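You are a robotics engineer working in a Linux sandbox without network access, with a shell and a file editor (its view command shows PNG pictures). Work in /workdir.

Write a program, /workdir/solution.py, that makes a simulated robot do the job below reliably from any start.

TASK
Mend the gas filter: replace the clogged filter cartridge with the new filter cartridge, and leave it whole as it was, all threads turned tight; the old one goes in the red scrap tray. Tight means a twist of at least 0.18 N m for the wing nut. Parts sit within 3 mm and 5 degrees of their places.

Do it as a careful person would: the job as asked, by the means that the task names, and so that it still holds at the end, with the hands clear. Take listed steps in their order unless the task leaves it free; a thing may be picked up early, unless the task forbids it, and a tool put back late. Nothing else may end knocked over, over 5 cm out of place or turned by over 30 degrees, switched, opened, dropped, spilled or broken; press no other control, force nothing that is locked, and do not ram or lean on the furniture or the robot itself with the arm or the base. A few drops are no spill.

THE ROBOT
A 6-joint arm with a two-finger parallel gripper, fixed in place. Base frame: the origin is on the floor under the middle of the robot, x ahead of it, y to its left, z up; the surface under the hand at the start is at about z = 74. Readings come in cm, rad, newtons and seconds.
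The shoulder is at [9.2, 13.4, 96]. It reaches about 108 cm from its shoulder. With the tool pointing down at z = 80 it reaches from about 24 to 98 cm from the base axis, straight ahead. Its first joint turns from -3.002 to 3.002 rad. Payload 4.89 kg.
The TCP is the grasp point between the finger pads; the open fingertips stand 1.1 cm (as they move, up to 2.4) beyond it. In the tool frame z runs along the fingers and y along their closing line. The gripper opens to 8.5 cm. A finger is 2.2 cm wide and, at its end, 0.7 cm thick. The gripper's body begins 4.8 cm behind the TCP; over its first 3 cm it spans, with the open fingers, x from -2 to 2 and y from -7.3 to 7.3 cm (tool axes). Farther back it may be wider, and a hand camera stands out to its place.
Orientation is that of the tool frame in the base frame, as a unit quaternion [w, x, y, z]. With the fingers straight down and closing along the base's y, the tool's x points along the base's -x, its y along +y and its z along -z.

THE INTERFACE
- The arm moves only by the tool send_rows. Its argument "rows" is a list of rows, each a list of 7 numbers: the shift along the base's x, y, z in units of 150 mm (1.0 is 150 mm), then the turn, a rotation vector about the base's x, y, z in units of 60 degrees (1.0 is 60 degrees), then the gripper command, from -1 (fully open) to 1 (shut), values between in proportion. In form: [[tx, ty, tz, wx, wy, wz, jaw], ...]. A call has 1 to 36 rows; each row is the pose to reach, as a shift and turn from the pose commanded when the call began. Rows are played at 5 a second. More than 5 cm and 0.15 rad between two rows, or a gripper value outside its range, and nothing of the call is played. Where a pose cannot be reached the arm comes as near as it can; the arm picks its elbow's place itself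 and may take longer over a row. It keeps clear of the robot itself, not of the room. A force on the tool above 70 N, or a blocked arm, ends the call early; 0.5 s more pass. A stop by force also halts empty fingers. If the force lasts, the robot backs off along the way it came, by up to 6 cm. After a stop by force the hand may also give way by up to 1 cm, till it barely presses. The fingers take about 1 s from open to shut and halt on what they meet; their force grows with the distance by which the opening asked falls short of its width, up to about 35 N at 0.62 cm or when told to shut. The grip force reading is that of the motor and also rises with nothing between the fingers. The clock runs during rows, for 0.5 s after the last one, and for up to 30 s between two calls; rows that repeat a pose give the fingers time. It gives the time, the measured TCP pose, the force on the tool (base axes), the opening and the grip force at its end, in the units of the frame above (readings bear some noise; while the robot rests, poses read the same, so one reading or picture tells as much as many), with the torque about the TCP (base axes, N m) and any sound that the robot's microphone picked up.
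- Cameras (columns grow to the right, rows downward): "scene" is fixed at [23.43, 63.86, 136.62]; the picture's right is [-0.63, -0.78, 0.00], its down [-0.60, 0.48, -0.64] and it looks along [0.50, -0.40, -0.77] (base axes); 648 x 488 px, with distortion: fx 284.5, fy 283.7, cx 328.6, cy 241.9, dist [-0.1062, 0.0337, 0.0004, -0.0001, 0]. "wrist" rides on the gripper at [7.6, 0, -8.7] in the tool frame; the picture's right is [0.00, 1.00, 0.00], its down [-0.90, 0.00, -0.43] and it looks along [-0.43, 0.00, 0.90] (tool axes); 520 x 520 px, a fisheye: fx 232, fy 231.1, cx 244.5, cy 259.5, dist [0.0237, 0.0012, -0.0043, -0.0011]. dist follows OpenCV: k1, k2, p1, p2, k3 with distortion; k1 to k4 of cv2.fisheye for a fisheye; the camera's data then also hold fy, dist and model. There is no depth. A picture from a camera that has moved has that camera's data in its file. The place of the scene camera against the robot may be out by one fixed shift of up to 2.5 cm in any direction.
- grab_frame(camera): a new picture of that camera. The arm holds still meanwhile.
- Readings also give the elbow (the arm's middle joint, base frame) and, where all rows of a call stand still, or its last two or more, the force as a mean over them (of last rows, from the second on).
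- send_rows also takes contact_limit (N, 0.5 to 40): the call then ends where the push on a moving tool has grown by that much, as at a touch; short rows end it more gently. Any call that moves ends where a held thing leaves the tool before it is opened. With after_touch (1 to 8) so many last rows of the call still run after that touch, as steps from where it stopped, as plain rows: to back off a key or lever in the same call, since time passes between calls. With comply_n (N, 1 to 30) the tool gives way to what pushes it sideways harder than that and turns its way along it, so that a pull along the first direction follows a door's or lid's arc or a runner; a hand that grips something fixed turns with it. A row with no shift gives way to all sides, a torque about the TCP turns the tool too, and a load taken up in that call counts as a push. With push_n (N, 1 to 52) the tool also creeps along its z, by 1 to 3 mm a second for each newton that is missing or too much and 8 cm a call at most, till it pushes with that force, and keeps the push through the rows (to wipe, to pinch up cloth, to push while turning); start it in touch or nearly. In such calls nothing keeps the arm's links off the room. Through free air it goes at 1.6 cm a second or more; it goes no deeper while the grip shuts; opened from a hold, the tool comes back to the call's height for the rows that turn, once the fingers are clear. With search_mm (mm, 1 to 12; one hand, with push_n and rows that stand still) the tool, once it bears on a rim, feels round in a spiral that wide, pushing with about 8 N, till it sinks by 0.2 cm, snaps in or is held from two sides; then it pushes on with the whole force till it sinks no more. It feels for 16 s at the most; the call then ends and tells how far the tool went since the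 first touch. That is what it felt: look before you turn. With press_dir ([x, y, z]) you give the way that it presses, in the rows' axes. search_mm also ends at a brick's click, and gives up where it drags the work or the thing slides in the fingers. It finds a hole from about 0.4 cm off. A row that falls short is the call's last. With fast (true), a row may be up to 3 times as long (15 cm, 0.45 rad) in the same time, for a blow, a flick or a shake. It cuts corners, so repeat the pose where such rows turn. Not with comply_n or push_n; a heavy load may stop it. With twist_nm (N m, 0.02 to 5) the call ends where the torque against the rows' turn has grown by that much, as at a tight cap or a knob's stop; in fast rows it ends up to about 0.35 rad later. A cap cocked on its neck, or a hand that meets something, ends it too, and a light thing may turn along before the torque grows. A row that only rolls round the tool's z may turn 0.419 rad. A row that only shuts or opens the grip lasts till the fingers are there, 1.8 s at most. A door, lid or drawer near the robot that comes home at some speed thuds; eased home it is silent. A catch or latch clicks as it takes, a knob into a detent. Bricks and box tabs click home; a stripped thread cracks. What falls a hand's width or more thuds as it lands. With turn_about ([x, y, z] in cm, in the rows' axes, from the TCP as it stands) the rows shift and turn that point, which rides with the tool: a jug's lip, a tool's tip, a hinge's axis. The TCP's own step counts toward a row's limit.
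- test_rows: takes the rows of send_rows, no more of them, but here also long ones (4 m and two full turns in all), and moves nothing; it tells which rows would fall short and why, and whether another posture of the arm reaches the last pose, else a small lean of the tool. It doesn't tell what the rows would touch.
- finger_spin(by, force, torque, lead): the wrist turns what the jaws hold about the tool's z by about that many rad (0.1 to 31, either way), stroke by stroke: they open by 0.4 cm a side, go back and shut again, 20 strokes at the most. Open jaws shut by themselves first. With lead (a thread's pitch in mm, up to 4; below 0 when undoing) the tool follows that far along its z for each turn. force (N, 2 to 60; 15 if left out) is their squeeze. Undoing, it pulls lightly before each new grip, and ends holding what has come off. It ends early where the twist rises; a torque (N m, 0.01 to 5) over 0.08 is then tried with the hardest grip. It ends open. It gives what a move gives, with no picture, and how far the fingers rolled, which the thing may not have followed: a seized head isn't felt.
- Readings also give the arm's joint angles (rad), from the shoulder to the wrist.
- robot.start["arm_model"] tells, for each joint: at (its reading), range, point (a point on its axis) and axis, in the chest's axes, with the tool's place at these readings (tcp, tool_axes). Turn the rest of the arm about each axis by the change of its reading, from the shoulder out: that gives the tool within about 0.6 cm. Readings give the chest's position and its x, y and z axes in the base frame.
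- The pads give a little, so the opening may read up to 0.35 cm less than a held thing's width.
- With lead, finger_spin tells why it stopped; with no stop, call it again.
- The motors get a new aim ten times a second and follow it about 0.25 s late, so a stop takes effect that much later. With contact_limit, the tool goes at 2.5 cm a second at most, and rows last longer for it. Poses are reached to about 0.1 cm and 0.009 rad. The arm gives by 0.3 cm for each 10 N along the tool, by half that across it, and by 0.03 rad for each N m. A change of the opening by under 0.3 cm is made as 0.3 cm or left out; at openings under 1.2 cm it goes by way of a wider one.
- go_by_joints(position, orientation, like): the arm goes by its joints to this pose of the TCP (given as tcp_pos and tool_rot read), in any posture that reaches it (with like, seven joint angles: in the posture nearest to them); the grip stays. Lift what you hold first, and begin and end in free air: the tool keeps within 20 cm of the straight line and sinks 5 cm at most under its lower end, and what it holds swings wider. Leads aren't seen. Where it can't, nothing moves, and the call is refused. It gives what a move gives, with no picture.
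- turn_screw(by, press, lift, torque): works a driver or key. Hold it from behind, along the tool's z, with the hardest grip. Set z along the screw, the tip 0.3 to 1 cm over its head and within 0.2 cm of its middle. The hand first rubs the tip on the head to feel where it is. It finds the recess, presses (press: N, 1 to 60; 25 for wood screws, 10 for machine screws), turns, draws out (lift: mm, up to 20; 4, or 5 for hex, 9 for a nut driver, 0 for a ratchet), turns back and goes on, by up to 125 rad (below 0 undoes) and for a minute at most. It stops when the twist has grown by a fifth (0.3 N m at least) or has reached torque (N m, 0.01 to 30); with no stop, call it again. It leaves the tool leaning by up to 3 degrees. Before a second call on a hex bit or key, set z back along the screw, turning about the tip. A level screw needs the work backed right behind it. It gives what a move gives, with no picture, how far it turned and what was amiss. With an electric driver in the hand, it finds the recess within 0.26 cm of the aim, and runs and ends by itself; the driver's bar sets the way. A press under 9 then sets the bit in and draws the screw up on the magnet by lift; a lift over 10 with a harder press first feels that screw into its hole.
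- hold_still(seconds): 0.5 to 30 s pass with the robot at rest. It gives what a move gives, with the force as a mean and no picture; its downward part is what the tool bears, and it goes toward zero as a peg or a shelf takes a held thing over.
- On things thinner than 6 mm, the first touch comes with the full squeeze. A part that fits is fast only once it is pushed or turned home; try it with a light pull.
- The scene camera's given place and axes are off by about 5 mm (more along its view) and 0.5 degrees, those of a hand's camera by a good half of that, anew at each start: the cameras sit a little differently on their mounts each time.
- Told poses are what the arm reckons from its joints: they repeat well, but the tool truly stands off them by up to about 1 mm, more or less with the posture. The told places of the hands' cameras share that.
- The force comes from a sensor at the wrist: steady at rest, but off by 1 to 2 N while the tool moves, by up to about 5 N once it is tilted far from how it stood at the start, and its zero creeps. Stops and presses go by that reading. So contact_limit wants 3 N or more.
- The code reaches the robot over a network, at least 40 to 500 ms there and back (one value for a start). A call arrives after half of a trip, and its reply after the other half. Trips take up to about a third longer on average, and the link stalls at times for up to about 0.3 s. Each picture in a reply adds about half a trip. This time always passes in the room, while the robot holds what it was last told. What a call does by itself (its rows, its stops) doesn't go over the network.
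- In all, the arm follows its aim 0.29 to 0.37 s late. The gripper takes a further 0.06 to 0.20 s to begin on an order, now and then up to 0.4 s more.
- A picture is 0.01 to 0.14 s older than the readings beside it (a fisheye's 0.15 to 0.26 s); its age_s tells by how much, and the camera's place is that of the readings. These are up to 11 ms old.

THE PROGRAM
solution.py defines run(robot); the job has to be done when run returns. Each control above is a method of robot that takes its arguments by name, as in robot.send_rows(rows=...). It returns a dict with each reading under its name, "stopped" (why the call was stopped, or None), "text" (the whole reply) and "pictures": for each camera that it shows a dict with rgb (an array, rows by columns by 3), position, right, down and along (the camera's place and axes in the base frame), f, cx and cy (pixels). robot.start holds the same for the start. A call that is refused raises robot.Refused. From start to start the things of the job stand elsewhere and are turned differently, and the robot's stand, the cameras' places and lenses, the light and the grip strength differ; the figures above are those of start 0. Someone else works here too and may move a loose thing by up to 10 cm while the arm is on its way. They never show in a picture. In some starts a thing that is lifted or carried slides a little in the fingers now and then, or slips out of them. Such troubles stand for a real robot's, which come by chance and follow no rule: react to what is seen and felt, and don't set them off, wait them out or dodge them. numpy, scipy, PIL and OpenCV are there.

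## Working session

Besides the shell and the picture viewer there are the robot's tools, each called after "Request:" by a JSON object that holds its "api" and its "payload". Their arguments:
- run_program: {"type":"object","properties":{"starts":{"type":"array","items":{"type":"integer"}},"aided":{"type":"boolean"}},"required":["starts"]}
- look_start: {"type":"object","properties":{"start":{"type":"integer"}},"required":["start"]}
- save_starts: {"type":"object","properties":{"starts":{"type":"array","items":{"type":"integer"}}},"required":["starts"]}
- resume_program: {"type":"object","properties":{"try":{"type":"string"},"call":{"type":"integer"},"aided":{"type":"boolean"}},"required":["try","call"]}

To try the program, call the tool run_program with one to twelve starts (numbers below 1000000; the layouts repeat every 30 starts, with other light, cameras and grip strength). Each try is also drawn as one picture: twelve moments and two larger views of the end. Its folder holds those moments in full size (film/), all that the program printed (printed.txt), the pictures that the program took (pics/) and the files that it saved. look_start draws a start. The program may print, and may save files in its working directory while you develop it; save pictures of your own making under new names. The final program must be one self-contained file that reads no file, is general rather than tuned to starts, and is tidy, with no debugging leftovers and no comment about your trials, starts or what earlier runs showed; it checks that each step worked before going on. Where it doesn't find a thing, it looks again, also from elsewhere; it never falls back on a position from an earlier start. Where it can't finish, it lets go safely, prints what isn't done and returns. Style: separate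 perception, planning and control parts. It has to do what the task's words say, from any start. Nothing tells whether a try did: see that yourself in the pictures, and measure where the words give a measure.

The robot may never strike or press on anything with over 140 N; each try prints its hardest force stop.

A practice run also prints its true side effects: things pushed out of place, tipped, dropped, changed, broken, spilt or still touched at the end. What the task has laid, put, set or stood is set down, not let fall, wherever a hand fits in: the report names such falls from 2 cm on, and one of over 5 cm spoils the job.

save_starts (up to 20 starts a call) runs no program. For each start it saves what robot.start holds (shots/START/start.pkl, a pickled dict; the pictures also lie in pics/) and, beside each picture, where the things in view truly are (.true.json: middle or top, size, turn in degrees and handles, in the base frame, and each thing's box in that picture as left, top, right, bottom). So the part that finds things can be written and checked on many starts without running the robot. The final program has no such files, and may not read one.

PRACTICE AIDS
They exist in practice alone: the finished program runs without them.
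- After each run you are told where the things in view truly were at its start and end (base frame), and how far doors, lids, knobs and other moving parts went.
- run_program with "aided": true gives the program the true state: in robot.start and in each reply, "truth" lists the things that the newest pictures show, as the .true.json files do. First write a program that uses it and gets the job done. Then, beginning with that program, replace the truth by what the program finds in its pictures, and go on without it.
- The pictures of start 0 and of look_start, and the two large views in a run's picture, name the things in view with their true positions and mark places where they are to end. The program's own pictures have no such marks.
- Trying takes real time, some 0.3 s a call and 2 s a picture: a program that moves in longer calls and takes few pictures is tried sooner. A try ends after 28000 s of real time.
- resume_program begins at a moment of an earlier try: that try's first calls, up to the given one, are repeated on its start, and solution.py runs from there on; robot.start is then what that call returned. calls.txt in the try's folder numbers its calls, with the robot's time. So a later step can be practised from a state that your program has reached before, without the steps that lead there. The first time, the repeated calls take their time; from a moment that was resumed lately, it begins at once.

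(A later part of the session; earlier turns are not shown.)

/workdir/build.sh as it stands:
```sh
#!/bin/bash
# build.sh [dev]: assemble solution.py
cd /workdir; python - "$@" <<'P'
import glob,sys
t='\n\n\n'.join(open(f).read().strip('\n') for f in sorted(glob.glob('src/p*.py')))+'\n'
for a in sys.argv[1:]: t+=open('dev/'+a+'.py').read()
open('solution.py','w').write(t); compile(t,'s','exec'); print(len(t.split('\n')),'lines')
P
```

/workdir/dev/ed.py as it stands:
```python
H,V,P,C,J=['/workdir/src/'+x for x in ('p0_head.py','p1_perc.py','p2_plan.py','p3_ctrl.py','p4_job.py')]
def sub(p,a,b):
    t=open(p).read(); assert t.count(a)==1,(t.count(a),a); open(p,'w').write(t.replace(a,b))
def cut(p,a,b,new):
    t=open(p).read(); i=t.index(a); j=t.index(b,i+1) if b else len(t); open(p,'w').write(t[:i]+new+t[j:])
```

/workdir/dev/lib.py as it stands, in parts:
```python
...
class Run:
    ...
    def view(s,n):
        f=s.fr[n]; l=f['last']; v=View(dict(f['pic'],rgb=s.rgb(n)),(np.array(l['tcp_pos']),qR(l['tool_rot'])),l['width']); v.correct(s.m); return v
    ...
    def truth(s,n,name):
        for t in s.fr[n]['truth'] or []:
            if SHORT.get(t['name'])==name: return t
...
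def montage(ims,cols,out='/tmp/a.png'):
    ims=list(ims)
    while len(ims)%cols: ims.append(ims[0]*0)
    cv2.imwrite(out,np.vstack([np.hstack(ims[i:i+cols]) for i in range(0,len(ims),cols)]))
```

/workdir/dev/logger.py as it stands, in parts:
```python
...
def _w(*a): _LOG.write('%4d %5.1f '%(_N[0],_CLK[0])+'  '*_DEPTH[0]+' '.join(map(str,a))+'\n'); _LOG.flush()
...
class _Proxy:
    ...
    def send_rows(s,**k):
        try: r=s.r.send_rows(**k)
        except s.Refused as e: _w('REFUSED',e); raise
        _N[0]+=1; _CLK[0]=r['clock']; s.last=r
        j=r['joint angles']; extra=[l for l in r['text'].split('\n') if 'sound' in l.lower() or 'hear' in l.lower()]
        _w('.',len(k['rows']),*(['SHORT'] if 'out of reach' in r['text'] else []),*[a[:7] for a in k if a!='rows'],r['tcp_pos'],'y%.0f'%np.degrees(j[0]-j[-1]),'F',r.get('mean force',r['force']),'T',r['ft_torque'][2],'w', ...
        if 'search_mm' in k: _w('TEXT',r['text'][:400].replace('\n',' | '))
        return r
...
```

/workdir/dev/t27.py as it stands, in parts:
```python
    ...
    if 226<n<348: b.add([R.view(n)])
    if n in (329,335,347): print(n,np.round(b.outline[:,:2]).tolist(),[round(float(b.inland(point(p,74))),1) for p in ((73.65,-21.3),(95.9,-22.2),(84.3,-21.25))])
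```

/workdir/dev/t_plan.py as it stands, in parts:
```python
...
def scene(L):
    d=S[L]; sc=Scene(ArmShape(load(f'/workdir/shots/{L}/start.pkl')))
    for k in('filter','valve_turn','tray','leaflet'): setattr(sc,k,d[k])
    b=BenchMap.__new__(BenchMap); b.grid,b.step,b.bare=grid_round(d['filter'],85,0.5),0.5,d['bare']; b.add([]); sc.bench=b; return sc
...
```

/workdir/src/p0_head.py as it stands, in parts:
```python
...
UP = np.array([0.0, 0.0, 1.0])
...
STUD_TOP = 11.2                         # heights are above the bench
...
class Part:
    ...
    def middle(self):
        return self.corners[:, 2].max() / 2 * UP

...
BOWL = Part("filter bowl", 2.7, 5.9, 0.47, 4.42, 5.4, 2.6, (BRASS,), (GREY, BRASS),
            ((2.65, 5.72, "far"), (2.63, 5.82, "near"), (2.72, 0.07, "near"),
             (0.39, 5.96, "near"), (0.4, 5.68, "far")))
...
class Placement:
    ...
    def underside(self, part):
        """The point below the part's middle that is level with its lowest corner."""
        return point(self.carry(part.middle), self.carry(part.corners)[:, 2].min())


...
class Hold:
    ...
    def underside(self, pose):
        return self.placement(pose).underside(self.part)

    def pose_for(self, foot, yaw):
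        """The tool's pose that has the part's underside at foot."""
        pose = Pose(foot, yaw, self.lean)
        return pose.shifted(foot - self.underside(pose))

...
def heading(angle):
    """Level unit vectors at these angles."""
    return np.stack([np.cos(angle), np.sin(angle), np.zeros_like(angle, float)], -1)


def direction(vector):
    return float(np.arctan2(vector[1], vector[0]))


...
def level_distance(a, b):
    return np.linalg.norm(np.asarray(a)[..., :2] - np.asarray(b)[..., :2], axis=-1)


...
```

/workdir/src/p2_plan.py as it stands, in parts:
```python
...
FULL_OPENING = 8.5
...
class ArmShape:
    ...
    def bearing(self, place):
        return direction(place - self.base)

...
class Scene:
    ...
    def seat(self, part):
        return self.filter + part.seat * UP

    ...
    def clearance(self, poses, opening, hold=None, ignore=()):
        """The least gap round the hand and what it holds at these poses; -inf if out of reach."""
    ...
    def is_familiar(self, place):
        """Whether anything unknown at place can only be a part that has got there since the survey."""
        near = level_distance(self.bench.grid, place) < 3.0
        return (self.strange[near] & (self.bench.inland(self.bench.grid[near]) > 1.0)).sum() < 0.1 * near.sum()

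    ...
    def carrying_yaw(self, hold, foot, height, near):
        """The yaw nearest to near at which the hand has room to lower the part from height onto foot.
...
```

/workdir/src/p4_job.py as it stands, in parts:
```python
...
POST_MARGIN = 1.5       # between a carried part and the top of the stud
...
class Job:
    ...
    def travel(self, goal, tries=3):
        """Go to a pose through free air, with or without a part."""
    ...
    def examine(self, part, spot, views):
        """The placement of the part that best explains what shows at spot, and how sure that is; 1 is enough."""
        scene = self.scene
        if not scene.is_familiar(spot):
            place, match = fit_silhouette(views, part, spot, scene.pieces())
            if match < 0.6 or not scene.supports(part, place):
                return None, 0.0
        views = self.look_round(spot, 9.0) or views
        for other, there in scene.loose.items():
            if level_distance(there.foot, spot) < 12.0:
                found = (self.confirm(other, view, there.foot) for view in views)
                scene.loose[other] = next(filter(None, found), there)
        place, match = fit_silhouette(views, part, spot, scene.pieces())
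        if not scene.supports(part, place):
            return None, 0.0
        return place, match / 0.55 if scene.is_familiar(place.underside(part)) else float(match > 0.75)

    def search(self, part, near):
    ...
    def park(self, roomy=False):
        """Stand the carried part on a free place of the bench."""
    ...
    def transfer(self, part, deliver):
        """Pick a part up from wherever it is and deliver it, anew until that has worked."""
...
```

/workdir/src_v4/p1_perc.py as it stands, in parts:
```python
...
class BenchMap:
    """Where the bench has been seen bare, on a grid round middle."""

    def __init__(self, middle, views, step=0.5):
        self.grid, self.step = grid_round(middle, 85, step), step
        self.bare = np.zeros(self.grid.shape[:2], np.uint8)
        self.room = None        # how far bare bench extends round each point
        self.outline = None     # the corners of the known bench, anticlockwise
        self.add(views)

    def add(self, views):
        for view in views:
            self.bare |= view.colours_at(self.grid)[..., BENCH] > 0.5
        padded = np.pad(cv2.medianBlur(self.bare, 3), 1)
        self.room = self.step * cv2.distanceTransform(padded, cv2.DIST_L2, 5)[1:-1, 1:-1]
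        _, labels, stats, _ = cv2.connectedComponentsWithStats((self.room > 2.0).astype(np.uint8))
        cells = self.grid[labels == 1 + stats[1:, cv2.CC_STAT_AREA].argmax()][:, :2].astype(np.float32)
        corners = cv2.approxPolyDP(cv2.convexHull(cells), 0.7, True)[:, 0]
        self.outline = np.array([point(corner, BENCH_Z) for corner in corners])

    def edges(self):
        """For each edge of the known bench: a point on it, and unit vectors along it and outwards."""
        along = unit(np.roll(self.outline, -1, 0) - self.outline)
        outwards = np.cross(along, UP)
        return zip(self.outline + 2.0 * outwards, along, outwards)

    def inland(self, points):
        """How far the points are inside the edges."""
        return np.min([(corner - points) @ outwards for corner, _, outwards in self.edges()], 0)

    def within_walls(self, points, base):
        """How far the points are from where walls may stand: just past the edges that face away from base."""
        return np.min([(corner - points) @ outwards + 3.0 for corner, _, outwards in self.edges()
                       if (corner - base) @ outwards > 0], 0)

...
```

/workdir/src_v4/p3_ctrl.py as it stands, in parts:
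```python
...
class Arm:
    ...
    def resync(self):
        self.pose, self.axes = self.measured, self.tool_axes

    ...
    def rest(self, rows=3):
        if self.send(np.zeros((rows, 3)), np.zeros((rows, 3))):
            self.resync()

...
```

```bash
cd /workdir; cat > /tmp/e.py <<'E'
from ed import *
sub(V,'''    """Where the bench has been seen bare, on a grid round middle."""

''','''    """Where the bench has been seen bare, on a grid round middle."""

    INSET = 4.0     # of the outline; narrow things of the bench's colour do not count as bench

''')
sub(V,"(self.room > 2.0).astype(np.uint8))","(self.room > self.INSET).astype(np.uint8))")
sub(V,"self.outline + 2.0 * outwards","self.outline + self.INSET * outwards")
E
PYTHONPATH=dev python /tmp/e.py; dev/py dev/t27.py; cat > dev/t29.py <<'E'
from lib import *
R=Run('043_start1022')
ns=sorted(R.fr); b=BenchMap(R.filter,[R.view(n) for n in ns[:4] if R.fr[n]['cam']=='wrist']); ims=[]
for n in ns:
    if 226<n<440: b.add([R.view(n)])
    if n in (3,329,347,ns[-1]):
        im=np.dstack([b.bare*120+(b.room>b.INSET)*80]*3).astype(np.uint8); im[np.abs(b.inland(b.grid))<0.4]=(0,0,255); ims.append(im)
montage(ims,4)
E
dev/py dev/t29.py
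```

```text
329 [[104.0, -15.0], [105.0, 20.0], [103.0, 89.0], [78.0, 108.0], [62.0, 116.0], [33.0, 116.0], [28.0, 107.0], [26.0, 19.0], [28.0, -15.0], [95.0, -18.0]] [-0.1, -0.2, 0.3]
335 [[101.0, -21.0], [105.0, -16.0], [103.0, 89.0], [78.0, 108.0], [62.0, 116.0], [33.0, 116.0], [28.0, 107.0], [26.0, 19.0], [28.0, -15.0]] [1.9, 2.9, 2.9]
347 [[101.0, -21.0], [105.0, -16.0], [103.0, 89.0], [78.0, 108.0], [62.0, 116.0], [33.0, 116.0], [28.0, 107.0], [26.0, 19.0], [28.0, -15.0]] [1.9, 2.9, 2.9]
```

View /tmp/a.png

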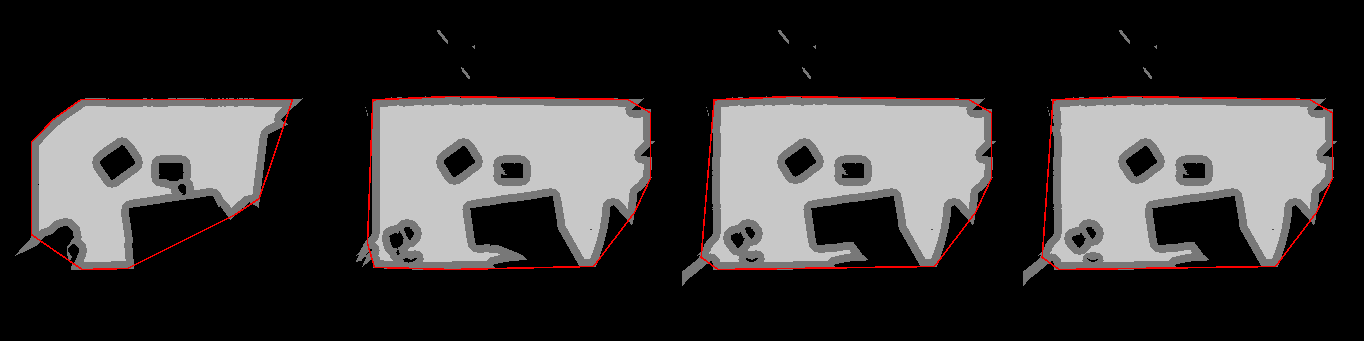

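```bash
cd /workdir; cat > /tmp/e.py <<'E'
from ed import *
sub(V,"INSET = 4.0 ","INSET = 5.0 ")
sub(V,'''    def within_walls(self''','''    def is_bare_round(self, place):
        return self.bare[np.abs(level_distance(self.grid, place) - 6.0) < 1.0].mean() > 0.55

    def within_walls(self''')
sub(J,'''        return place, match / 0.55 if scene.is_familiar(place.underside(part)) else float(match > 0.75)
''','''        if scene.is_familiar(place.underside(part)):
            return place, match / 0.55
        return place, float(match > 0.75 and scene.bench.is_bare_round(place.underside(part)))
''')
E
PYTHONPATH=dev python /tmp/e.py; sed -i 's/\[round(float(b.inland(point(p,74))),1) for/[(round(float(b.inland(point(p,74))),1),b.is_bare_round(p)) for/' dev/t27.py; dev/py dev/t27.py
cat > dev/dropx.py <<'E'


# ---- practice only: let a part fall near the post from several sides, and recover it ----
_rng=np.random.default_rng(int(_tm.time()*1000)%1000003)
def _dropx(self):
    sc,arm=self.scene,self.arm
    for k in range(_COUNT):
        done=[]
        def deliver():
            if done: return self.park()
            for _ in range(20):
                rel=float(_rng.choice(_DIRS)); a=sc.valve_turn+np.pi/2+np.radians(rel); r=_rng.uniform(0.5,8.5)
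                yaw=sc.carrying_yaw(self.hold,sc.seat(_PART),STUD_TOP+POST_MARGIN,sc.shape.bearing(sc.filter))
                at=lambda r:self.hold.pose_for(sc.filter+r*heading(a)+(STUD_TOP+POST_MARGIN)*UP,yaw)
                if sc.clearance([at(r+5)],8.5)>1.5: break
            self.travel(at(r+5)); done.append(1)
            jaw=float(np.clip(1-2*arm.opening/FULL_OPENING,-1,1)); d=-heading(a)/15
            _w('INJECT','DIR',rel,'R %.1f'%r)
            arm.reading=self.robot.send_rows(rows=[[*map(float,s*d),0,0,0,jaw if s<3 else max(-1,jaw-0.5)] for s in (2.5,5,min(7.5,5+r))]); arm.resync()
            arm.rest(); raise PartLost
        self.transfer(_PART,deliver)
_steps=Job.steps
Job.steps=lambda self:_steps(self)[:_UPTO]+[('drops',lambda:_dropx(self))]
E
cat > dev/cfgx.py <<'E'

_PART=BOWL; _UPTO=4; _COUNT=6; _DIRS=[90,135,180,-135,-90,-45]
E
./build.sh logger cfgx dropx; awk 'length>120' src/*.py
```

```text
329 [[88.0, -14.0], [104.0, 8.0], [102.0, 89.0], [75.0, 108.0], [62.0, 115.0], [34.0, 115.0], [29.0, 106.0], [27.0, 19.0], [29.0, -14.0]] [(-1.8, np.False_), (-5.6, np.False_), (-1.8, np.False_)]
335 [[88.0, -14.0], [104.0, 8.0], [102.0, 89.0], [75.0, 108.0], [62.0, 115.0], [34.0, 115.0], [29.0, 106.0], [27.0, 19.0], [29.0, -14.0]] [(-1.8, np.False_), (-5.6, np.True_), (-1.8, np.False_)]
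347 [[89.0, -14.0], [104.0, 8.0], [102.0, 89.0], [75.0, 108.0], [62.0, 115.0], [34.0, 115.0], [29.0, 106.0], [27.0, 19.0], [29.0, -14.0]] [(-1.8, np.False_), (-5.2, np.True_), (-1.8, np.False_)]
2186 lines
```

Request:
{"api": "run_program", "payload": {"starts": [360,362,364,366,367,369,370,374,376,377,380,383], "aided": true}}

```text
start 360: the program ran to its end; ended at 1494 s after 679 calls; force stops 0; side effects: none; picture: runs/044_start360/film.png
truly, at the start (base frame, cm): new filter cartridge middle [35.7, 69.8, 76.2], turned 162.0 degrees; filter bowl middle [54.5, 50.0, 81.3], turned -90.0 degrees; wing nut middle [54.5, 50.0, 85.4], turned -90.0 degrees; scrap top [53.9, 34.8, 74.4], turned -90.0 degrees; red scrap tray middle [53.9, 34.8, 75.5], turned -90.0 degrees
truly, at the end (base frame, cm): new filter cartridge middle [35.7, 69.8, 76.2], turned 162.0 degrees; swarf catcher ring middle [54.5, 50.0, 83.3], turned -90.0 degrees; filter bowl middle [53.7, 93.0, 76.7], turned -150.0 degrees; wing nut middle [42.4, 50.0, 75.1], turned -88.0 degrees; clogged filter cartridge middle [54.5, 50.0, 80.6], turned -90.0 degrees; scrap top [53.1, 34.4, 74.4], turned -90.0 degrees; filter leaflet middle [76.2, 52.5, 87.3], turned -79.0 degrees; red scrap tray middle [53.1, 34.4, 75.5], turned -90.0 degrees
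Stopped: the filter bowl cannot be reached. Not done: drops.

start 362: the program ran to its end; ended at 1394 s after 703 calls; force stops 0; side effects: gf bowl was dropped, not set down; picture: runs/044_start362/film.png
truly, at the start (base frame, cm): new filter cartridge middle [67.9, 55.4, 76.2], turned -106.0 degrees; filter bowl middle [59.5, 50.0, 81.3], turned -90.0 degrees; wing nut middle [59.5, 50.0, 85.4], turned -90.0 degrees; scrap top [54.9, 23.9, 74.4], turned -55.0 degrees
truly, at the end (base frame, cm): new filter cartridge middle [67.9, 55.4, 76.2], turned -106.0 degrees; swarf catcher ring middle [59.5, 50.0, 83.3], turned -90.0 degrees; filter bowl middle [48.5, 60.2, 77.0], turned -3.0 degrees; wing nut middle [36.2, 45.5, 74.7], turned -53.0 degrees; clogged filter cartridge middle [59.5, 50.0, 80.6], turned -90.0 degrees; filter leaflet middle [84.5, 51.1, 87.3], turned -82.0 degrees; red scrap tray middle [54.9, 23.9, 75.5], turned -55.0 degrees
The filter is mended.

start 364: the program ran to its end; ended at 3294 s after 1465 calls; force stops 0; side effects: gf bowl was dropped, not set down; picture: runs/044_start364/film.png
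truly, at the start (base frame, cm): new filter cartridge middle [44.0, 62.5, 76.2], turned 175.0 degrees; filter bowl middle [59.5, 50.0, 81.3], turned -90.0 degrees; wing nut middle [59.5, 50.0, 85.4], turned -90.0 degrees; scrap top [48.3, 34.0, 74.4], turned -100.0 degrees; red scrap tray middle [48.3, 34.0, 75.5], turned -100.0 degrees
truly, at the end (base frame, cm): new filter cartridge middle [52.5, 63.5, 76.2], turned 175.0 degrees; swarf catcher ring middle [59.5, 50.0, 83.3], turned -92.0 degrees; wing nut middle [47.5, 50.1, 75.1], turned 89.0 degrees; clogged filter cartridge middle [59.5, 50.0, 80.6], turned -92.0 degrees; scrap top [47.2, 34.3, 74.4], turned -99.0 degrees; ear defenders middle [95.1, -2.6, 78.1], turned -72.0 degrees; red scrap tray middle [47.2, 34.3, 75.5], turned -99.0 degrees
Stopped: the filter bowl was not found. Not done: drops.

start 366: the program ran to its end; ended at 4465 s after 2122 calls; force stops 0; side effects: gf bowl on the floor; picture: runs/044_start366/film.png
truly, at the start (base frame, cm): new filter cartridge middle [42.4, 59.6, 76.2], turned 84.0 degrees; filter bowl middle [54.5, 45.0, 81.3], turned -90.0 degrees; wing nut middle [54.5, 45.0, 85.4], turned -90.0 degrees; scrap top [42.8, 29.1, 74.4], turned -94.0 degrees; red scrap tray middle [42.8, 29.1, 75.5], turned -94.0 degrees; filter leaflet middle [84.5, 44.1, 87.3], turned -100.0 degrees
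truly, at the end (base frame, cm): new filter cartridge middle [42.1, 59.8, 76.2], turned 72.0 degrees; swarf catcher ring middle [54.5, 45.0, 83.3], turned -93.0 degrees; wing nut middle [52.8, 59.5, 75.1], turned 88.0 degrees; clogged filter cartridge middle [54.5, 45.0, 80.6], turned -90.0 degrees; scrap top [42.0, 29.6, 74.4], turned -96.0 degrees; ear defenders middle [90.3, -6.8, 78.1], turned -58.0 degrees
Stopped: the filter bowl could not be put in its place. Not done: drops.

start 367: the program ran to its end; ended at 3472 s after 1430 calls; force stops 0; side effects: gf bowl on the floor; picture: runs/044_start367/film.png
truly, at the start (base frame, cm): new filter cartridge middle [49.4, 68.9, 76.2], turned 167.0 degrees; filter bowl middle [59.5, 55.0, 81.3], turned -90.0 degrees; wing nut middle [59.5, 55.0, 85.4], turned -90.0 degrees; scrap top [49.8, 36.2, 74.4], turned -70.0 degrees
truly, at the end (base frame, cm): new filter cartridge middle [35.9, 51.3, 76.2], turned 172.0 degrees; swarf catcher ring middle [59.4, 55.0, 83.3], turned -90.0 degrees; wing nut middle [46.1, 57.6, 74.9], turned -74.0 degrees; clogged filter cartridge middle [59.4, 55.0, 80.6], turned -90.0 degrees; scrap top [49.0, 36.0, 74.4], turned -78.0 degrees; red scrap tray middle [49.0, 36.0, 75.5], turned -78.0 degrees
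Stopped: the filter bowl could not be put in its place. Not done: drops.

start 369: the program ran to its end; ended at 1540 s after 632 calls; force stops 0; side effects: none; picture: runs/044_start369/film.png
truly, at the start (base frame, cm): new filter cartridge middle [41.0, 39.6, 76.2], turned -108.0 degrees; filter bowl middle [54.5, 40.0, 81.3], turned -90.0 degrees; wing nut middle [54.5, 40.0, 85.4], turned -90.0 degrees; scrap top [47.2, 23.7, 74.4], turned -50.0 degrees; red scrap tray middle [47.2, 23.7, 75.5], turned -50.0 degrees
truly, at the end (base frame, cm): new filter cartridge middle [41.0, 39.6, 76.2], turned -108.0 degrees; swarf catcher ring middle [54.5, 40.0, 83.3], turned -88.0 degrees; filter bowl middle [43.4, 49.9, 77.0], turned 109.0 degrees; wing nut middle [53.1, 51.9, 75.1], turned -62.0 degrees; clogged filter cartridge middle [54.5, 40.0, 80.6], turned -88.0 degrees; scrap top [47.0, 23.5, 74.4], turned -50.0 degrees; red scrap tray middle [47.0, 23.5, 75.5], turned -50.0 degrees; filter leaflet middle [81.9, 31.1, 87.3], turned -92.0 degrees
The filter is mended.

start 370: the program ran to its end; ended at 1699 s after 702 calls; force stops 0; side effects: gf bowl was dropped, not set down; picture: runs/044_start370/film.png
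truly, at the start (base frame, cm): new filter cartridge middle [55.4, 53.8, 76.2], turned -69.0 degrees; filter bowl middle [59.5, 40.0, 81.3], turned -90.0 degrees; wing nut middle [59.5, 40.0, 85.4], turned -90.0 degrees; scrap top [62.3, 12.5, 74.4], turned -87.0 degrees
truly, at the end (base frame, cm): new filter cartridge middle [54.5, 56.2, 76.2], turned -3.0 degrees; swarf catcher ring middle [59.5, 40.0, 83.3], turned -92.0 degrees; filter bowl middle [48.8, 28.9, 77.0], turned -79.0 degrees; wing nut middle [47.3, 40.1, 75.1], turned -90.0 degrees; clogged filter cartridge middle [59.5, 40.0, 80.6], turned -92.0 degrees; scrap top [62.5, 12.6, 74.4], turned -87.0 degrees; red scrap tray middle [62.5, 12.6, 75.5], turned -87.0 degrees
The filter is mended.

start 374: the program ran to its end; ended at 1489 s after 750 calls; force stops 0; side effects: none; picture: runs/044_start374/film.png
truly, at the start (base frame, cm): new filter cartridge middle [71.0, 62.6, 76.2], turned 108.0 degrees; filter bowl middle [59.5, 55.0, 81.3], turned -90.0 degrees; wing nut middle [59.5, 55.0, 85.4], turned -90.0 degrees; scrap top [59.8, 28.5, 74.4], turned -74.0 degrees
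truly, at the end (base frame, cm): new filter cartridge middle [71.0, 62.6, 76.2], turned 108.0 degrees; swarf catcher ring middle [59.5, 55.0, 83.3], turned -91.0 degrees; filter bowl middle [48.2, 45.1, 77.0], turned -113.0 degrees; wing nut middle [47.3, 56.1, 75.1], turned -64.0 degrees; clogged filter cartridge middle [59.5, 55.0, 80.6], turned -91.0 degrees; scrap top [59.8, 28.4, 74.4], turned -74.0 degrees; red scrap tray middle [59.8, 28.4, 75.5], turned -74.0 degrees; filter leaflet middle [91.3, 47.6, 87.3], turned -93.0 degrees
The filter is mended.

start 376: the program ran to its end; ended at 3277 s after 1533 calls; force stops 0; side effects: gf bowl on the floor; yard ear defenders was pushed out of place; picture: runs/044_start376/film.png
truly, at the start (base frame, cm): new filter cartridge middle [52.1, 50.8, 76.2], turned 102.0 degrees; filter bowl middle [64.5, 40.0, 81.3], turned -90.0 degrees; wing nut middle [64.5, 40.0, 85.4], turned -90.0 degrees; scrap top [58.7, 16.6, 74.4], turned -121.0 degrees
truly, at the end (base frame, cm): new filter cartridge middle [52.1, 50.8, 76.2], turned 102.0 degrees; swarf catcher ring middle [64.5, 40.0, 83.3], turned -90.0 degrees; filter bowl middle [-24.1, 23.4, 2.8], turned 10.0 degrees; wing nut middle [52.3, 40.0, 75.1], turned 90.0 degrees; clogged filter cartridge middle [64.5, 40.0, 80.6], turned -90.0 degrees; scrap top [57.9, 16.3, 74.4], turned -118.0 degrees; red scrap tray middle [57.9, 16.3, 75.5], turned -118.0 degrees
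Stopped: the filter bowl was not found. Not done: drops.

start 377: the program ran to its end; ended at 4641 s after 2303 calls; force stops 0; side effects: gf bowl on the floor; yard ear defenders was pushed out of place; picture: runs/044_start377/film.png
truly, at the start (base frame, cm): new filter cartridge middle [63.3, 40.8, 76.2], turned -59.0 degrees; filter bowl middle [54.5, 45.0, 81.3], turned -90.0 degrees; wing nut middle [54.5, 45.0, 85.4], turned -90.0 degrees; scrap top [47.9, 18.4, 74.4], turned -51.0 degrees; red scrap tray middle [47.9, 18.4, 75.5], turned -51.0 degrees
truly, at the end (base frame, cm): new filter cartridge middle [63.3, 40.8, 76.2], turned -59.0 degrees; swarf catcher ring middle [54.5, 45.0, 83.3], turned -89.0 degrees; wing nut middle [42.2, 44.9, 75.1], turned 90.0 degrees; clogged filter cartridge middle [54.5, 45.0, 80.6], turned -89.0 degrees; scrap top [46.4, 20.1, 74.4], turned -51.0 degrees; red scrap tray middle [46.4, 20.1, 75.5], turned -51.0 degrees
Stopped: the filter bowl could not be put in its place. Not done: drops.

start 380: the program ran to its end; ended at 3184 s after 1303 calls; force stops 0; side effects: gf bowl was dropped, not set down; picture: runs/044_start380/film.png
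truly, at the start (base frame, cm): new filter cartridge middle [59.6, 58.6, 76.2], turned -86.0 degrees; filter bowl middle [59.5, 45.0, 81.3], turned -90.0 degrees; wing nut middle [59.5, 45.0, 85.4], turned -90.0 degrees; scrap top [57.9, 25.2, 74.4], turned -87.0 degrees
truly, at the end (base frame, cm): new filter cartridge middle [43.9, 54.6, 76.2], turned -111.0 degrees; swarf catcher ring middle [59.5, 45.0, 83.3], turned -90.0 degrees; filter bowl middle [54.0, 59.1, 77.0], turned 20.0 degrees; wing nut middle [40.1, 38.4, 75.1], turned -14.0 degrees; clogged filter cartridge middle [59.5, 45.0, 80.6], turned -90.0 degrees; scrap top [57.7, 23.8, 74.4], turned -91.0 degrees; red scrap tray middle [57.7, 23.8, 75.5], turned -91.0 degrees; filter leaflet middle [85.5, 39.1, 87.3], turned -78.0 degrees
The filter is mended.

start 383: the program ran to its end; ended at 4722 s after 2144 calls; force stops 0; side effects: gf bowl on the floor; yard ear defenders was pushed out of place; picture: runs/044_start383/film.png
truly, at the start (base frame, cm): new filter cartridge middle [59.7, 82.4, 76.2], turned -76.0 degrees; filter bowl middle [64.5, 60.0, 81.3], turned -90.0 degrees; wing nut middle [64.5, 60.0, 85.4], turned -90.0 degrees; scrap top [55.0, 38.2, 74.4], turned -64.0 degrees; red scrap tray middle [55.0, 38.2, 75.5], turned -64.0 degrees
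truly, at the end (base frame, cm): new filter cartridge middle [59.7, 82.4, 76.2], turned -76.0 degrees; swarf catcher ring middle [64.5, 60.0, 83.3], turned -35.0 degrees; filter bowl middle [17.7, 86.0, 2.8], turned 8.0 degrees; wing nut middle [60.7, 67.1, 74.8], turned -137.0 degrees; clogged filter cartridge middle [64.5, 60.0, 80.6], turned -99.0 degrees; scrap top [50.2, 24.4, 74.4], turned -4.0 degrees; ear defenders middle [54.0, 48.1, 78.1], turned 30.0 degrees; red scrap tray middle [50.2, 24.4, 75.5], turned -4.0 degrees
Stopped: the filter bowl could not be put in its place. Not done: drops.
```

```bash
cd /workdir; cat > dev/fallsx.py <<'E'
from lib import *
rows=[]
for d in sorted(sum((glob.glob('/workdir/runs/%s_*'%a) for a in sys.argv[2:]),[])):
    R=Run(d.split('/')[-1]); part=sys.argv[1]
    idx=[i for i,l in enumerate(R.log) if 'INJECT DIR' in l]+[len(R.log)]
    for i,j in zip(idx,idx[1:]):
        w=R.log[i].split(); n=int(w[0]); rel=float(w[4]); r=float(w[6])
        nn=[k for k in sorted(R.fr) if k>n+3 and R.truth(k,part)][:1]; t=R.truth(nn[0],part) if nn else None
        seg=R.log[i:j]; ok=any('< transfer' in l or '> transfer '+part in l for l in seg) or not any('! transfer' in l for l in seg)
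        ok=not any('! transfer' in l for l in seg)
        s='?' if t is None else 'to %4.0f r%3.0f z%3.0f t%3d'%(np.degrees(direction(np.array(t['centre'])-R.filter)),level_distance(t['centre'],R.filter),t['centre'][2]-74,t['tilt'])
        rows.append((rel,r,'%s n%d %s fetches %d %s'%(R.name,n,s,sum('> fetch' in l for l in seg),'' if ok else 'FAIL')))
for x in sorted(rows): print('%4.0f r%.1f %s'%x)
E
dev/py dev/fallsx.py bowl 044
```

```text
-135 r1.8 044_start364 n145 to  155 r 19 z  3 t 90 fetches 1 
-135 r3.0 044_start370 n217 to -104 r 28 z  3 t 90 fetches 3 
-135 r3.3 044_start370 n138 to -156 r 19 z  3 t 90 fetches 1 
-135 r3.3 044_start377 n391 to  179 r 21 z  3 t 90 fetches 1 
-135 r3.4 044_start376 n249 to -156 r 30 z  3 t 90 fetches 1 
-135 r3.8 044_start374 n629 to -133 r 24 z  3 t  0 fetches 0 
-135 r5.1 044_start376 n145 to -136 r 18 z  3 t180 fetches 2 
-135 r5.3 044_start362 n272 to -131 r 27 z  3 t 90 fetches 1 
-135 r7.1 044_start380 n861 to -175 r 22 z  3 t 90 fetches 1 
 -90 r0.6 044_start377 n281 to -113 r  3 z 10 t 49 fetches 2 
 -90 r1.2 044_start374 n267 to  -76 r 11 z  3 t 90 fetches 2 
 -90 r2.4 044_start374 n138 to -109 r 18 z  3 t 90 fetches 3 
 -90 r3.1 044_start362 n454 to  -89 r 14 z  3 t180 fetches 2 
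 -90 r4.7 044_start369 n216 to  -80 r 16 z  3 t 90 fetches 2 
 -90 r5.2 044_start377 n495 to  -93 r 18 z  3 t180 fetches 7 
 -90 r5.2 044_start380 n138 to  -91 r  9 z  3 t 90 fetches 15 
 -90 r5.6 044_start376 n461 to  -80 r 15 z  3 t180 fetches 2 
 -90 r6.3 044_start383 n304 to  -93 r 18 z  3 t180 fetches 2 
 -90 r6.7 044_start360 n138 to  -90 r 15 z  3 t180 fetches 3 
 -90 r7.1 044_start364 n326 to  -93 r 32 z  3 t180 fetches 2 
 -45 r1.0 044_start369 n372 to   -5 r  0 z  8 t 19 fetches 1 
 -45 r1.9 044_start369 n436 to  -48 r 14 z  3 t180 fetches 2 
 -45 r4.2 044_start362 n636 to  -48 r 22 z  3 t  0 fetches 1 
 -45 r4.8 044_start364 n454 to  -95 r 17 z  3 t 90 fetches 3 
 -45 r6.2 044_start369 n138 to  -33 r 18 z  3 t 90 fetches 1 
 -45 r7.3 044_start367 n270 to  -31 r 12 z  3 t180 fetches 3 
 -45 r7.6 044_start380 n651 to  -33 r 17 z  4 t159 fetches 3 
 -45 r8.1 044_start370 n364 to  -26 r 17 z  3 t180 fetches 2 
  90 r0.6 044_start360 n301 to   91 r 43 z  3 t 90 fetches 3 FAIL
  90 r0.9 044_start370 n649 to   41 r  1 z  8 t 20 fetches 1 
  90 r2.4 044_start369 n540 to   27 r 19 z  3 t 90 fetches 2 
  90 r4.8 044_start364 n584 to   55 r 63 z  3 t 90 fetches 6 FAIL
  90 r6.2 044_start376 n357 to   88 r 28 z  3 t 90 fetches 2 
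  90 r7.2 044_start370 n546 to   81 r 23 z  3 t180 fetches 2 
 135 r1.6 044_start377 n147 to  133 r 34 z  3 t180 fetches 2 
 135 r2.2 044_start366 n145 to  156 r 14 z  3 t 90 fetches 2 
 135 r2.5 044_start380 n780 to  160 r 11 z  3 t 90 fetches 1 
 135 r3.6 044_start380 n1163 to  135 r 33 z  3 t180 fetches 4 
 135 r5.1 044_start370 n468 to  151 r 30 z  3 t 90 fetches 1 
 135 r5.4 044_start374 n682 to  143 r 30 z  3 t 90 fetches 1 
 135 r5.5 044_start383 n408 to  137 r 18 z  3 t180 fetches 4 
 135 r7.2 044_start377 n788 to  154 r102 z-71 t 90 fetches 25 FAIL
 135 r7.8 044_start367 n192 to  135 r 10 z  3 t  0 fetches 1 
 135 r7.9 044_start366 n404 to  139 r308 z-71 t 90 fetches 31 FAIL
 135 r8.1 044_start369 n319 to  130 r 35 z  3 t  0 fetches 0 
 180 r0.6 044_start374 n565 to -164 r  1 z  8 t 20 fetches 1 
 180 r0.6 044_start383 n240 to -135 r  1 z  8 t 20 fetches 1 
 180 r1.3 044_start380 n939 to  180 r  8 z  3 t 90 fetches 4 
 180 r2.1 044_start366 n301 to -176 r 15 z  3 t180 fetches 2 
 180 r2.5 044_start364 n255 to  140 r 34 z  3 t  0 fetches 0 
 180 r3.3 044_start383 n641 to  151 r 53 z-71 t 90 fetches 31 FAIL
 180 r4.8 044_start376 n565 to -169 r 90 z-71 t 90 fetches 5 FAIL
 180 r5.3 044_start367 n489 to  158 r 48 z-71 t 90 fetches 31 FAIL
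 180 r6.0 044_start362 n351 to  174 r 23 z  3 t180 fetches 2 
 180 r6.1 044_start383 n136 to -179 r  8 z  3 t  0 fetches 1 
 180 r6.2 044_start383 n563 to -177 r  7 z  3 t  0 fetches 1 
 180 r8.3 044_start362 n558 to -179 r 10 z  3 t  0 fetches 1 
 180 r8.4 044_start362 n140 to -155 r 10 z  3 t 90 fetches 3 
 180 r8.5 044_start374 n370 to -174 r 13 z  4 t 24 fetches 2 
```

```bash
cd /workdir; for s in 360 362 364 369 370 374 380; do echo "== $s"; grep -E "INJECT|heard|left the tool" runs/044_start$s/log.txt | sed -E 's/ +/ /g; s/ F \[.*(heard|STOP)/ \1/' | cut -c1-70 | tr '\n' '|' | cut -c1-1100; echo; done; echo; grep -h "< lower_onto" runs/044_*/log.txt | awk '{print $NF}' | sort -n | awk '{a[NR]=$1} END {print NR, a[1], a[int(NR*.05)], a[int(NR/2)], a[int(NR*.95)], a[NR-3],a[NR-2],a[NR-1],a[NR]}'
```

```text
== 360
 138 267.8 INJECT DIR -90.0 R 6.7| 242 502.5 . 7 [54.11, 57.98, 91.01] y46 STOP stopped in row 5: the he| 301 630.9 INJECT DIR 90.0 R 0.6| 302 632.4 . 3 [54.41, 49.86, 91.23] y46 heard: thud|

== 362
 140 253.0 INJECT DIR 180.0 R 8.4| 141 254.3 . 3 [53.59, 49.91, 91.28] y43 heard: thud| 272 524.1 INJECT DIR -135.0 R 5.3| 273 525.5 . 3 [57.55, 48.0, 91.3] y43 heard: thud, thud| 351 681.2 INJECT DIR 180.0 R 6.0| 352 682.5 . 3 [56.12, 49.96, 91.2] y43 heard: thud| 454 890.2 INJECT DIR -90.0 R 3.1| 558 1106.1 INJECT DIR 180.0 R 8.3| 559 1107.5 . 3 [53.67, 49.95, 91.34] y43 heard: thud| 636 1256.9 INJECT DIR -45.0 R 4.2| 637 1258.2 . 3 [60.76, 48.81, 91.25] y43 heard: thud|

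== 364
 145 287.4 INJECT DIR -135.0 R 1.8| 255 520.7 INJECT DIR 180.0 R 2.5| 326 665.7 INJECT DIR -90.0 R 7.1| 327 667.2 . 3 [59.43, 45.18, 91.16] y43 heard: thud| 454 956.7 INJECT DIR -45.0 R 4.8| 584 1257.5 INJECT DIR 90.0 R 4.8|

== 369
 138 309.0 INJECT DIR -45.0 R 6.2| 139 310.8 . 3 [57.03, 37.29, 91.23] y39 heard: thud| 216 500.2 INJECT DIR -90.0 R 4.7| 217 502.0 . 3 [54.4, 37.62, 91.29] y39 heard: thud, thud| 319 756.9 INJECT DIR 135.0 R 8.1| 320 758.6 . 3 [50.42, 43.89, 91.23] y40 heard: thud| 372 878.5 INJECT DIR -45.0 R 1.0| 436 1034.1 INJECT DIR -45.0 R 1.9| 540 1300.2 INJECT DIR 90.0 R 2.4|

== 370
 138 300.6 INJECT DIR -135.0 R 3.3| 217 493.4 INJECT DIR -135.0 R 3.0| 218 495.1 . 3 [58.86, 39.61, 91.21] y37 heard: thud| 364 858.7 INJECT DIR -45.0 R 8.1| 365 860.4 . 3 [63.27, 36.01, 91.24] y37 heard: thud| 468 1121.0 INJECT DIR 135.0 R 5.1| 469 1122.7 . 3 [57.34, 41.83, 91.22] y37 heard: thud, thud| 546 1310.0 INJECT DIR 90.0 R 7.2| 547 1311.8 . 3 [59.49, 44.65, 91.23] y37 heard: thud| 649 1567.3 INJECT DIR 90.0 R 0.9|

== 374
 138 250.8 INJECT DIR -90.0 R 2.4| 267 522.4 INJECT DIR -90.0 R 1.2| 370 736.5 INJECT DIR 180.0 R 8.5| 371 737.9 . 3 [53.6, 55.02, 91.26] y46 heard: thud| 565 1118.8 INJECT DIR 180.0 R 0.6| 629 1248.5 INJECT DIR -135.0 R 3.8| 630 1249.9 . 3 [58.63, 54.2, 91.19] y46 heard: thud| 682 1345.8 INJECT DIR 135.0 R 5.4| 683 1347.1 . 3 [57.55, 57.07, 91.33] y46 heard: thud|

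== 380
 138 292.8 INJECT DIR -90.0 R 5.2| 430 1043.8 . 12 contact [48.42, 55.42, 82.47] y-100 STOP stopped in r| 502 1228.0 . 13 [48.55, 55.5, 85.09] y208 STOP stopped in row 13: the| 525 1286.7 . 13 [37.49, 53.23, 84.46] y-2 STOP stopped in row 6: the | 596 1451.5 . 7 [59.45, 54.98, 91.26] y40 STOP stopped in row 6: the h| 651 1586.9 INJECT DIR -45.0 R 7.6| 652 1588.5 . 3 [63.09, 41.34, 93.02] y40 heard: thud| 780 1905.1 INJECT DIR 135.0 R 2.5| 861 2100.8 INJECT DIR -135.0 R 7.1| 862 2102.5 . 3 [56.25, 41.82, 91.24] y40 heard: thud| 939 2275.3 INJECT DIR 180.0 R 1.3| 999 2421.6 . 15 contact [49.24, 54.98, 84.74] y52 STOP stopped in row|1163 2824.1 INJECT DIR 135.0 R 3.6|1164 2825.7 . 3 [58.62, 45.65, 91.21] y40 heard: thud|1219 2974.4 . 15 contact [37.83, 32.55, 83.9] y67 STOP stopped in row |


180 -0.54 -0.50 -0.03 0.50 4.43 5.17 5.18 7.55
```

```bash
cd /workdir; f(){ awk -v a=$2 -v b=$3 '$1>=a && $1<=b' runs/$1/log.txt | grep -E "> fetch|PIC .*bowl|STOP|! fetch|! transfer|> clear_nei|< clear_neighbour True|< right_way" | grep -v "> clear_n" | sed -E 's/ +/ /g; s/STOP stopped in/S/; s/, / /g; s/: the force.*//; s/(nut|ring|clogged|new|tray)\[[^]]*\] y-?[0-9]+ t[0-9]+//g' | cut -c1-120; }; echo 380; f 044_start380 138 650 | head -60; echo 360; f 044_start360 301 700
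```

```text
380
 145 305.6 PIC bowl[59.4 35.7 76.7] y3 t90 
 164 356.3 < right_way_round Pl([59.58 32.80 76.81] w-177 t89 h93)
 164 356.3 > fetch bowl Pl([59.58 32.80 76.81] w-177 t89 h93)
 167 370.4 . 17 contact [59.48 35.27 78.44] y91 F [1.1 0.1 -0.1] T -0.09 w 6.59 g 0.0 S row 17
 168 372.6 ! fetch PartLost 
 191 427.4 < right_way_round Pl([59.35 38.67 76.89] w1 t90 h-89)
 191 427.4 > fetch bowl Pl([59.35 38.67 76.89] w1 t90 h-89)
 196 444.8 . 24 contact [59.43 35.51 77.78] y-90 F [-1.3 0.2 -0.1] T -0.08 w 5.27 g 35.0 S row 4
 196 444.8 ! fetch PartLost 
 197 446.6 . 6 contact [59.39 35.44 77.06] y-90 F [-1.2 0.3 1.9] T -0.07 w 5.27 g 34.8 S row 4
 202 455.0 PIC bowl[60.4 35.8 76.7] y-178 t90
 220 499.3 < right_way_round Pl([60.45 38.81 76.85] w0 t90 h-90)
 220 499.3 > fetch bowl Pl([60.45 38.81 76.85] w0 t90 h-90)
 225 513.8 . 24 contact [60.45 35.84 77.84] y105 F [0.1 0.8 -0.5] T -0.01 w 5.27 g 34.5 S row 4
 225 513.8 ! fetch PartLost 
 226 515.4 . 6 contact [60.48 35.77 77.17] y105 F [0.1 0.7 1.1] T 0.0 w 5.27 g 34.5 S row 4
 231 523.5 PIC bowl[60.5 35.6 76.6] y-165 t90
 250 571.9 < right_way_round Pl([59.81 38.36 76.85] w16 t91 h-74)
 250 571.9 > fetch bowl Pl([59.81 38.36 76.85] w16 t91 h-74)
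 256 591.7 . 24 contact [60.75 35.28 77.28] y-74 F [-1.1 0.4 0.3] T -0.05 w 5.27 g 34.3 S row 4
 256 591.7 ! fetch PartLost 
 257 593.5 . 5 contact [60.78 35.32 76.68] y-74 F [-0.7 0.1 1.5] T -0.03 w 5.27 g 34.5 S row 4
 262 601.9 PIC bowl[60.7 35.5 76.6] y-165 t90
 281 652.8 < right_way_round Pl([59.97 38.32 76.90] w-163 t92 h-74)
 281 652.8 > fetch bowl Pl([59.97 38.32 76.90] w-163 t92 h-74)
 287 674.8 . 25 contact [60.75 35.28 78.83] y106 F [-0.4 0.8 0.1] T 0.01 w 5.27 g 34.4 S row 7
 287 674.8 ! fetch PartLost 
 288 676.9 . 9 contact [60.82 35.29 77.36] y106 F [-0.3 0.6 1.3] T 0.0 w 5.27 g 34.4 S row 6
 293 685.7 PIC bowl[60.8 35.3 76.6] y-165 t90 
 311 728.6 < right_way_round Pl([60.13 38.12 76.90] w-166 t92 h-75)
 311 728.6 > fetch bowl Pl([60.13 38.12 76.90] w-166 t92 h-75)
 316 748.3 . 25 contact [60.52 35.06 78.96] y89 F [-1.8 0.6 -1.1] T -0.02 w 5.27 g 34.2 S row 8
 316 748.3 ! fetch PartLost 
 317 750.4 . 9 contact [60.52 35.07 77.59] y89 F [-0.9 -0.1 1.6] T -0.02 w 5.27 g 34.5 S row 6
 322 758.9 PIC bowl[60.5 34.9 76.6] y180 t90 
 340 805.6 < right_way_round Pl([60.58 31.95 76.89] w-1 t91 h89)
 340 805.6 > fetch bowl Pl([60.58 31.95 76.89] w-1 t91 h89)
 345 820.4 . 15 contact [60.4 35.18 77.29] y71 F [0.4 0.6 -1.8] T -0.04 w 5.27 g 33.7 S row 5
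 345 820.4 ! fetch PartLost 
 346 822.2 . 5 contact [60.38 35.18 76.37] y71 F [1.0 0.6 0.2] T -0.06 w 5.27 g 33.2 S row 5
 351 832.3 PIC bowl[60.1 34.4 76.6] y165 t90 
 369 878.8 < right_way_round Pl([61.04 37.22 76.90] w-18 t92 h-107)
 369 878.8 > fetch bowl Pl([61.04 37.22 76.90] w-18 t92 h-107)
 375 899.0 . 25 contact [59.89 34.61 77.97] y-113 F [-2.5 0.2 0.4] T -0.17 w 5.27 g 35.4 S row 5
 375 899.0 ! fetch PartLost 
 376 901.0 . 7 contact [59.92 34.64 76.77] y-113 F [-2.6 -0.1 2.1] T -0.2 w 5.27 g 34.3 S row 6
 381 909.2 PIC bowl[59.8 34.4 76.6] y163 t90
 393 936.4 < right_way_round Pl([60.81 37.23 76.80] w161 t91 h-109)
 393 936.4 > fetch bowl Pl([60.81 37.23 76.80] w161 t91 h-109)
 399 956.9 . 24 contact [59.88 35.01 77.76] y72 F [-2.4 0.0 -1.2] T 0.04 w 5.27 g 33.9 S row 5
 399 956.9 ! fetch PartLost 
 400 959.0 . 6 contact [60.12 35.0 76.43] y72 F [-0.8 -0.1 1.1] T -0.01 w 5.27 g 33.9 S row 6
 405 968.4 PIC bowl[59.9 34.3 76.6] y162 t90 
 423 1014.2 < right_way_round Pl([60.98 37.15 76.70] w-19 t88 h-110)
 423 1014.2 > fetch bowl Pl([60.98 37.15 76.70] w-19 t88 h-110)
 430 1043.8 . 12 contact [48.42 55.42 82.47] y-100 F [1.1 0.7 -0.6] T -0.1 w 4.2 g 0.1 S row 7: the held thing left the 
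 430 1043.8 ! fetch PartLost 
 435 1051.8 PIC bowl[43.9 81.4 76.7] y105 t90
 471 1136.9 < right_way_round Pl([41.07 80.66 76.70] w104 t89 h15)
 471 1136.9 > fetch bowl Pl([41.07 80.66 76.70] w104 t89 h15)
360
 308 643.0 PIC bowl[53.7 93.0 76.7] y-150 t90
 360 759.9 < right_way_round Pl([53.89 92.75 74.00] w6)
 457 977.7 < right_way_round Pl([57.25 33.19 81.85] w164 t109 h-100)
 457 977.7 > fetch bowl Pl([57.25 33.19 81.85] w164 t109 h-100)
 461 990.6 ! fetch PartLost 
 573 1255.3 < right_way_round Pl([56.90 30.57 78.47] w-177 t105 h97)
 573 1255.3 > fetch bowl Pl([56.90 30.57 78.47] w-177 t105 h97)
 577 1268.9 ! fetch PartLost 
 676 1489.6 < right_way_round Pl([52.03 95.58 76.71] w31 t86 h-60)
 676 1489.6 > fetch bowl Pl([52.03 95.58 76.71] w31 t86 h-60)
 676 1489.6 ! fetch NoWay the filter bowl cannot be reached
 676 1489.6 ! transfer NoWay the filter bowl cannot be reached
```

```bash
cd /workdir; g(){ awk -v a=$2 '$1>=a' runs/$1/log.txt | grep -E "< examine|< search|> fetch|> search" | sed -E 's/ +/ /g' | awk '{ if ($3=="<" && $4=="examine") {last=$0; if ($NF ~ /,1\.[0-9]+\)/) print} else if ($4!="search" || $3=="<") print }' | cut -c1-100 | head -$3; }; echo 376; g 044_start376 565 9; echo 377;  g 044_start377 788 9; echo 383; g 044_start383 641 9; echo 366; g 044_start366 404 8; echo 364; g 044_start364 584 14
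```

```text
376
 678 1406.3 < search Pl([63.11 15.94 74.00] w14)
 680 1410.5 > fetch bowl Pl([63.11 15.94 79.90] w14 t180 h-180)
 802 1674.2 < search Pl([63.28 16.00 74.00] w-11)
 804 1679.1 > fetch bowl Pl([63.28 16.00 79.90] w-11 t180 h180)
1011 2134.6 < search Pl([60.99 13.77 76.67] w155 t81 h64)
1013 2139.4 > fetch bowl Pl([63.51 19.03 77.59] w155 t99 h-116)
1123 2388.2 < examine (Pl([101.56 -32.40 74.00] w0),1.00)
1123 2388.2 < search Pl([101.56 -32.40 74.00] w0)
1212 2572.0 < search Pl([58.59 11.11 77.39] w150 t72 h60)
377
 931 1864.8 < search Pl([48.57 13.51 77.57] w128 t83 h36)
 933 1868.8 > fetch bowl Pl([53.33 16.94 78.29] w128 t97 h-144)
 958 1921.8 < examine (Pl([48.40 13.17 77.32] w130 t79 h40),1.02)
 958 1921.8 < search Pl([48.40 13.17 77.32] w130 t79 h40)
 960 1923.8 > fetch bowl Pl([52.80 16.93 78.45] w130 t101 h-140)
1003 2011.9 < examine (Pl([48.12 14.11 77.66] w121 t59 h29),1.03)
1003 2011.9 < search Pl([48.12 14.11 77.66] w121 t59 h29)
1005 2013.8 > fetch bowl Pl([52.53 16.59 80.70] w121 t121 h-151)
1031 2070.2 < examine (Pl([48.29 13.04 77.08] w133 t80 h42),1.00)
383
 748 1643.9 < search Pl([57.12 33.78 76.62] w130 t77 h41)
 750 1648.2 > fetch bowl Pl([57.12 33.78 76.62] w130 t77 h41)
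 853 1880.8 < search Pl([60.25 35.46 78.85] w176 t45 h-154)
 855 1886.2 > fetch bowl Pl([56.47 33.62 82.99] w176 t135 h26)
 951 2102.1 < search Pl([56.42 33.31 76.15] w122 t48 h34)
 953 2107.2 > fetch bowl Pl([60.03 35.76 80.11] w122 t132 h-146)
1068 2367.3 < examine (Pl([93.05 -10.98 77.23] w87 t95 h-2),1.00)
1068 2367.3 < search Pl([93.05 -10.98 77.23] w87 t95 h-2)
1068 2367.3 > fetch bowl Pl([93.05 -10.98 77.23] w87 t95 h-2)
366
 541 1071.2 < search Pl([46.65 30.21 76.63] w-5 t79 h-97)
 543 1077.3 > fetch bowl Pl([46.00 24.46 77.76] w-5 t101 h83)
 610 1213.4 < examine (Pl([45.08 25.28 77.04] w150 t58 h59),1.03)
 610 1213.4 < search Pl([45.08 25.28 77.04] w150 t58 h59)
 612 1215.5 > fetch bowl Pl([47.67 29.55 80.17] w150 t122 h-121)
 637 1267.1 < examine (Pl([44.69 24.57 76.53] w146 t55 h51),1.00)
 637 1267.1 < search Pl([44.69 24.57 76.53] w146 t55 h51)
 639 1269.4 > fetch bowl Pl([47.73 28.35 79.90] w146 t125 h-129)
364
 697 1515.4 < search Pl([50.58 27.19 79.88] w156 t66 h78)
 700 1523.2 > fetch bowl Pl([51.72 32.48 82.23] w156 t114 h-102)
 808 1778.6 < search Pl([51.42 26.68 83.46] w132 t132 h81)
 810 1785.1 > fetch bowl Pl([51.42 26.68 83.46] w132 t132 h81)
 933 2066.2 < search Pl([51.75 35.08 74.00] w-17)
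 935 2072.2 > fetch bowl Pl([51.75 35.08 79.90] w-17 t180 h180)
1038 2311.9 < examine (Pl([89.73 -8.89 79.05] w118 t115 h26),1.00)
1038 2311.9 < search Pl([89.73 -8.89 79.05] w118 t115 h26)
1040 2318.4 > fetch bowl Pl([89.73 -8.89 79.05] w118 t115 h26)
1141 2544.4 < search Pl([51.56 38.03 77.98] w-4 t100 h-98)
1143 2549.3 > fetch bowl Pl([50.76 32.27 76.96] w-4 t80 h82)
1255 2800.6 < search Pl([52.32 32.66 79.84] w-22 t116 h-128)
1257 2805.4 > fetch bowl Pl([52.32 32.66 79.84] w-22 t116 h-128)
```

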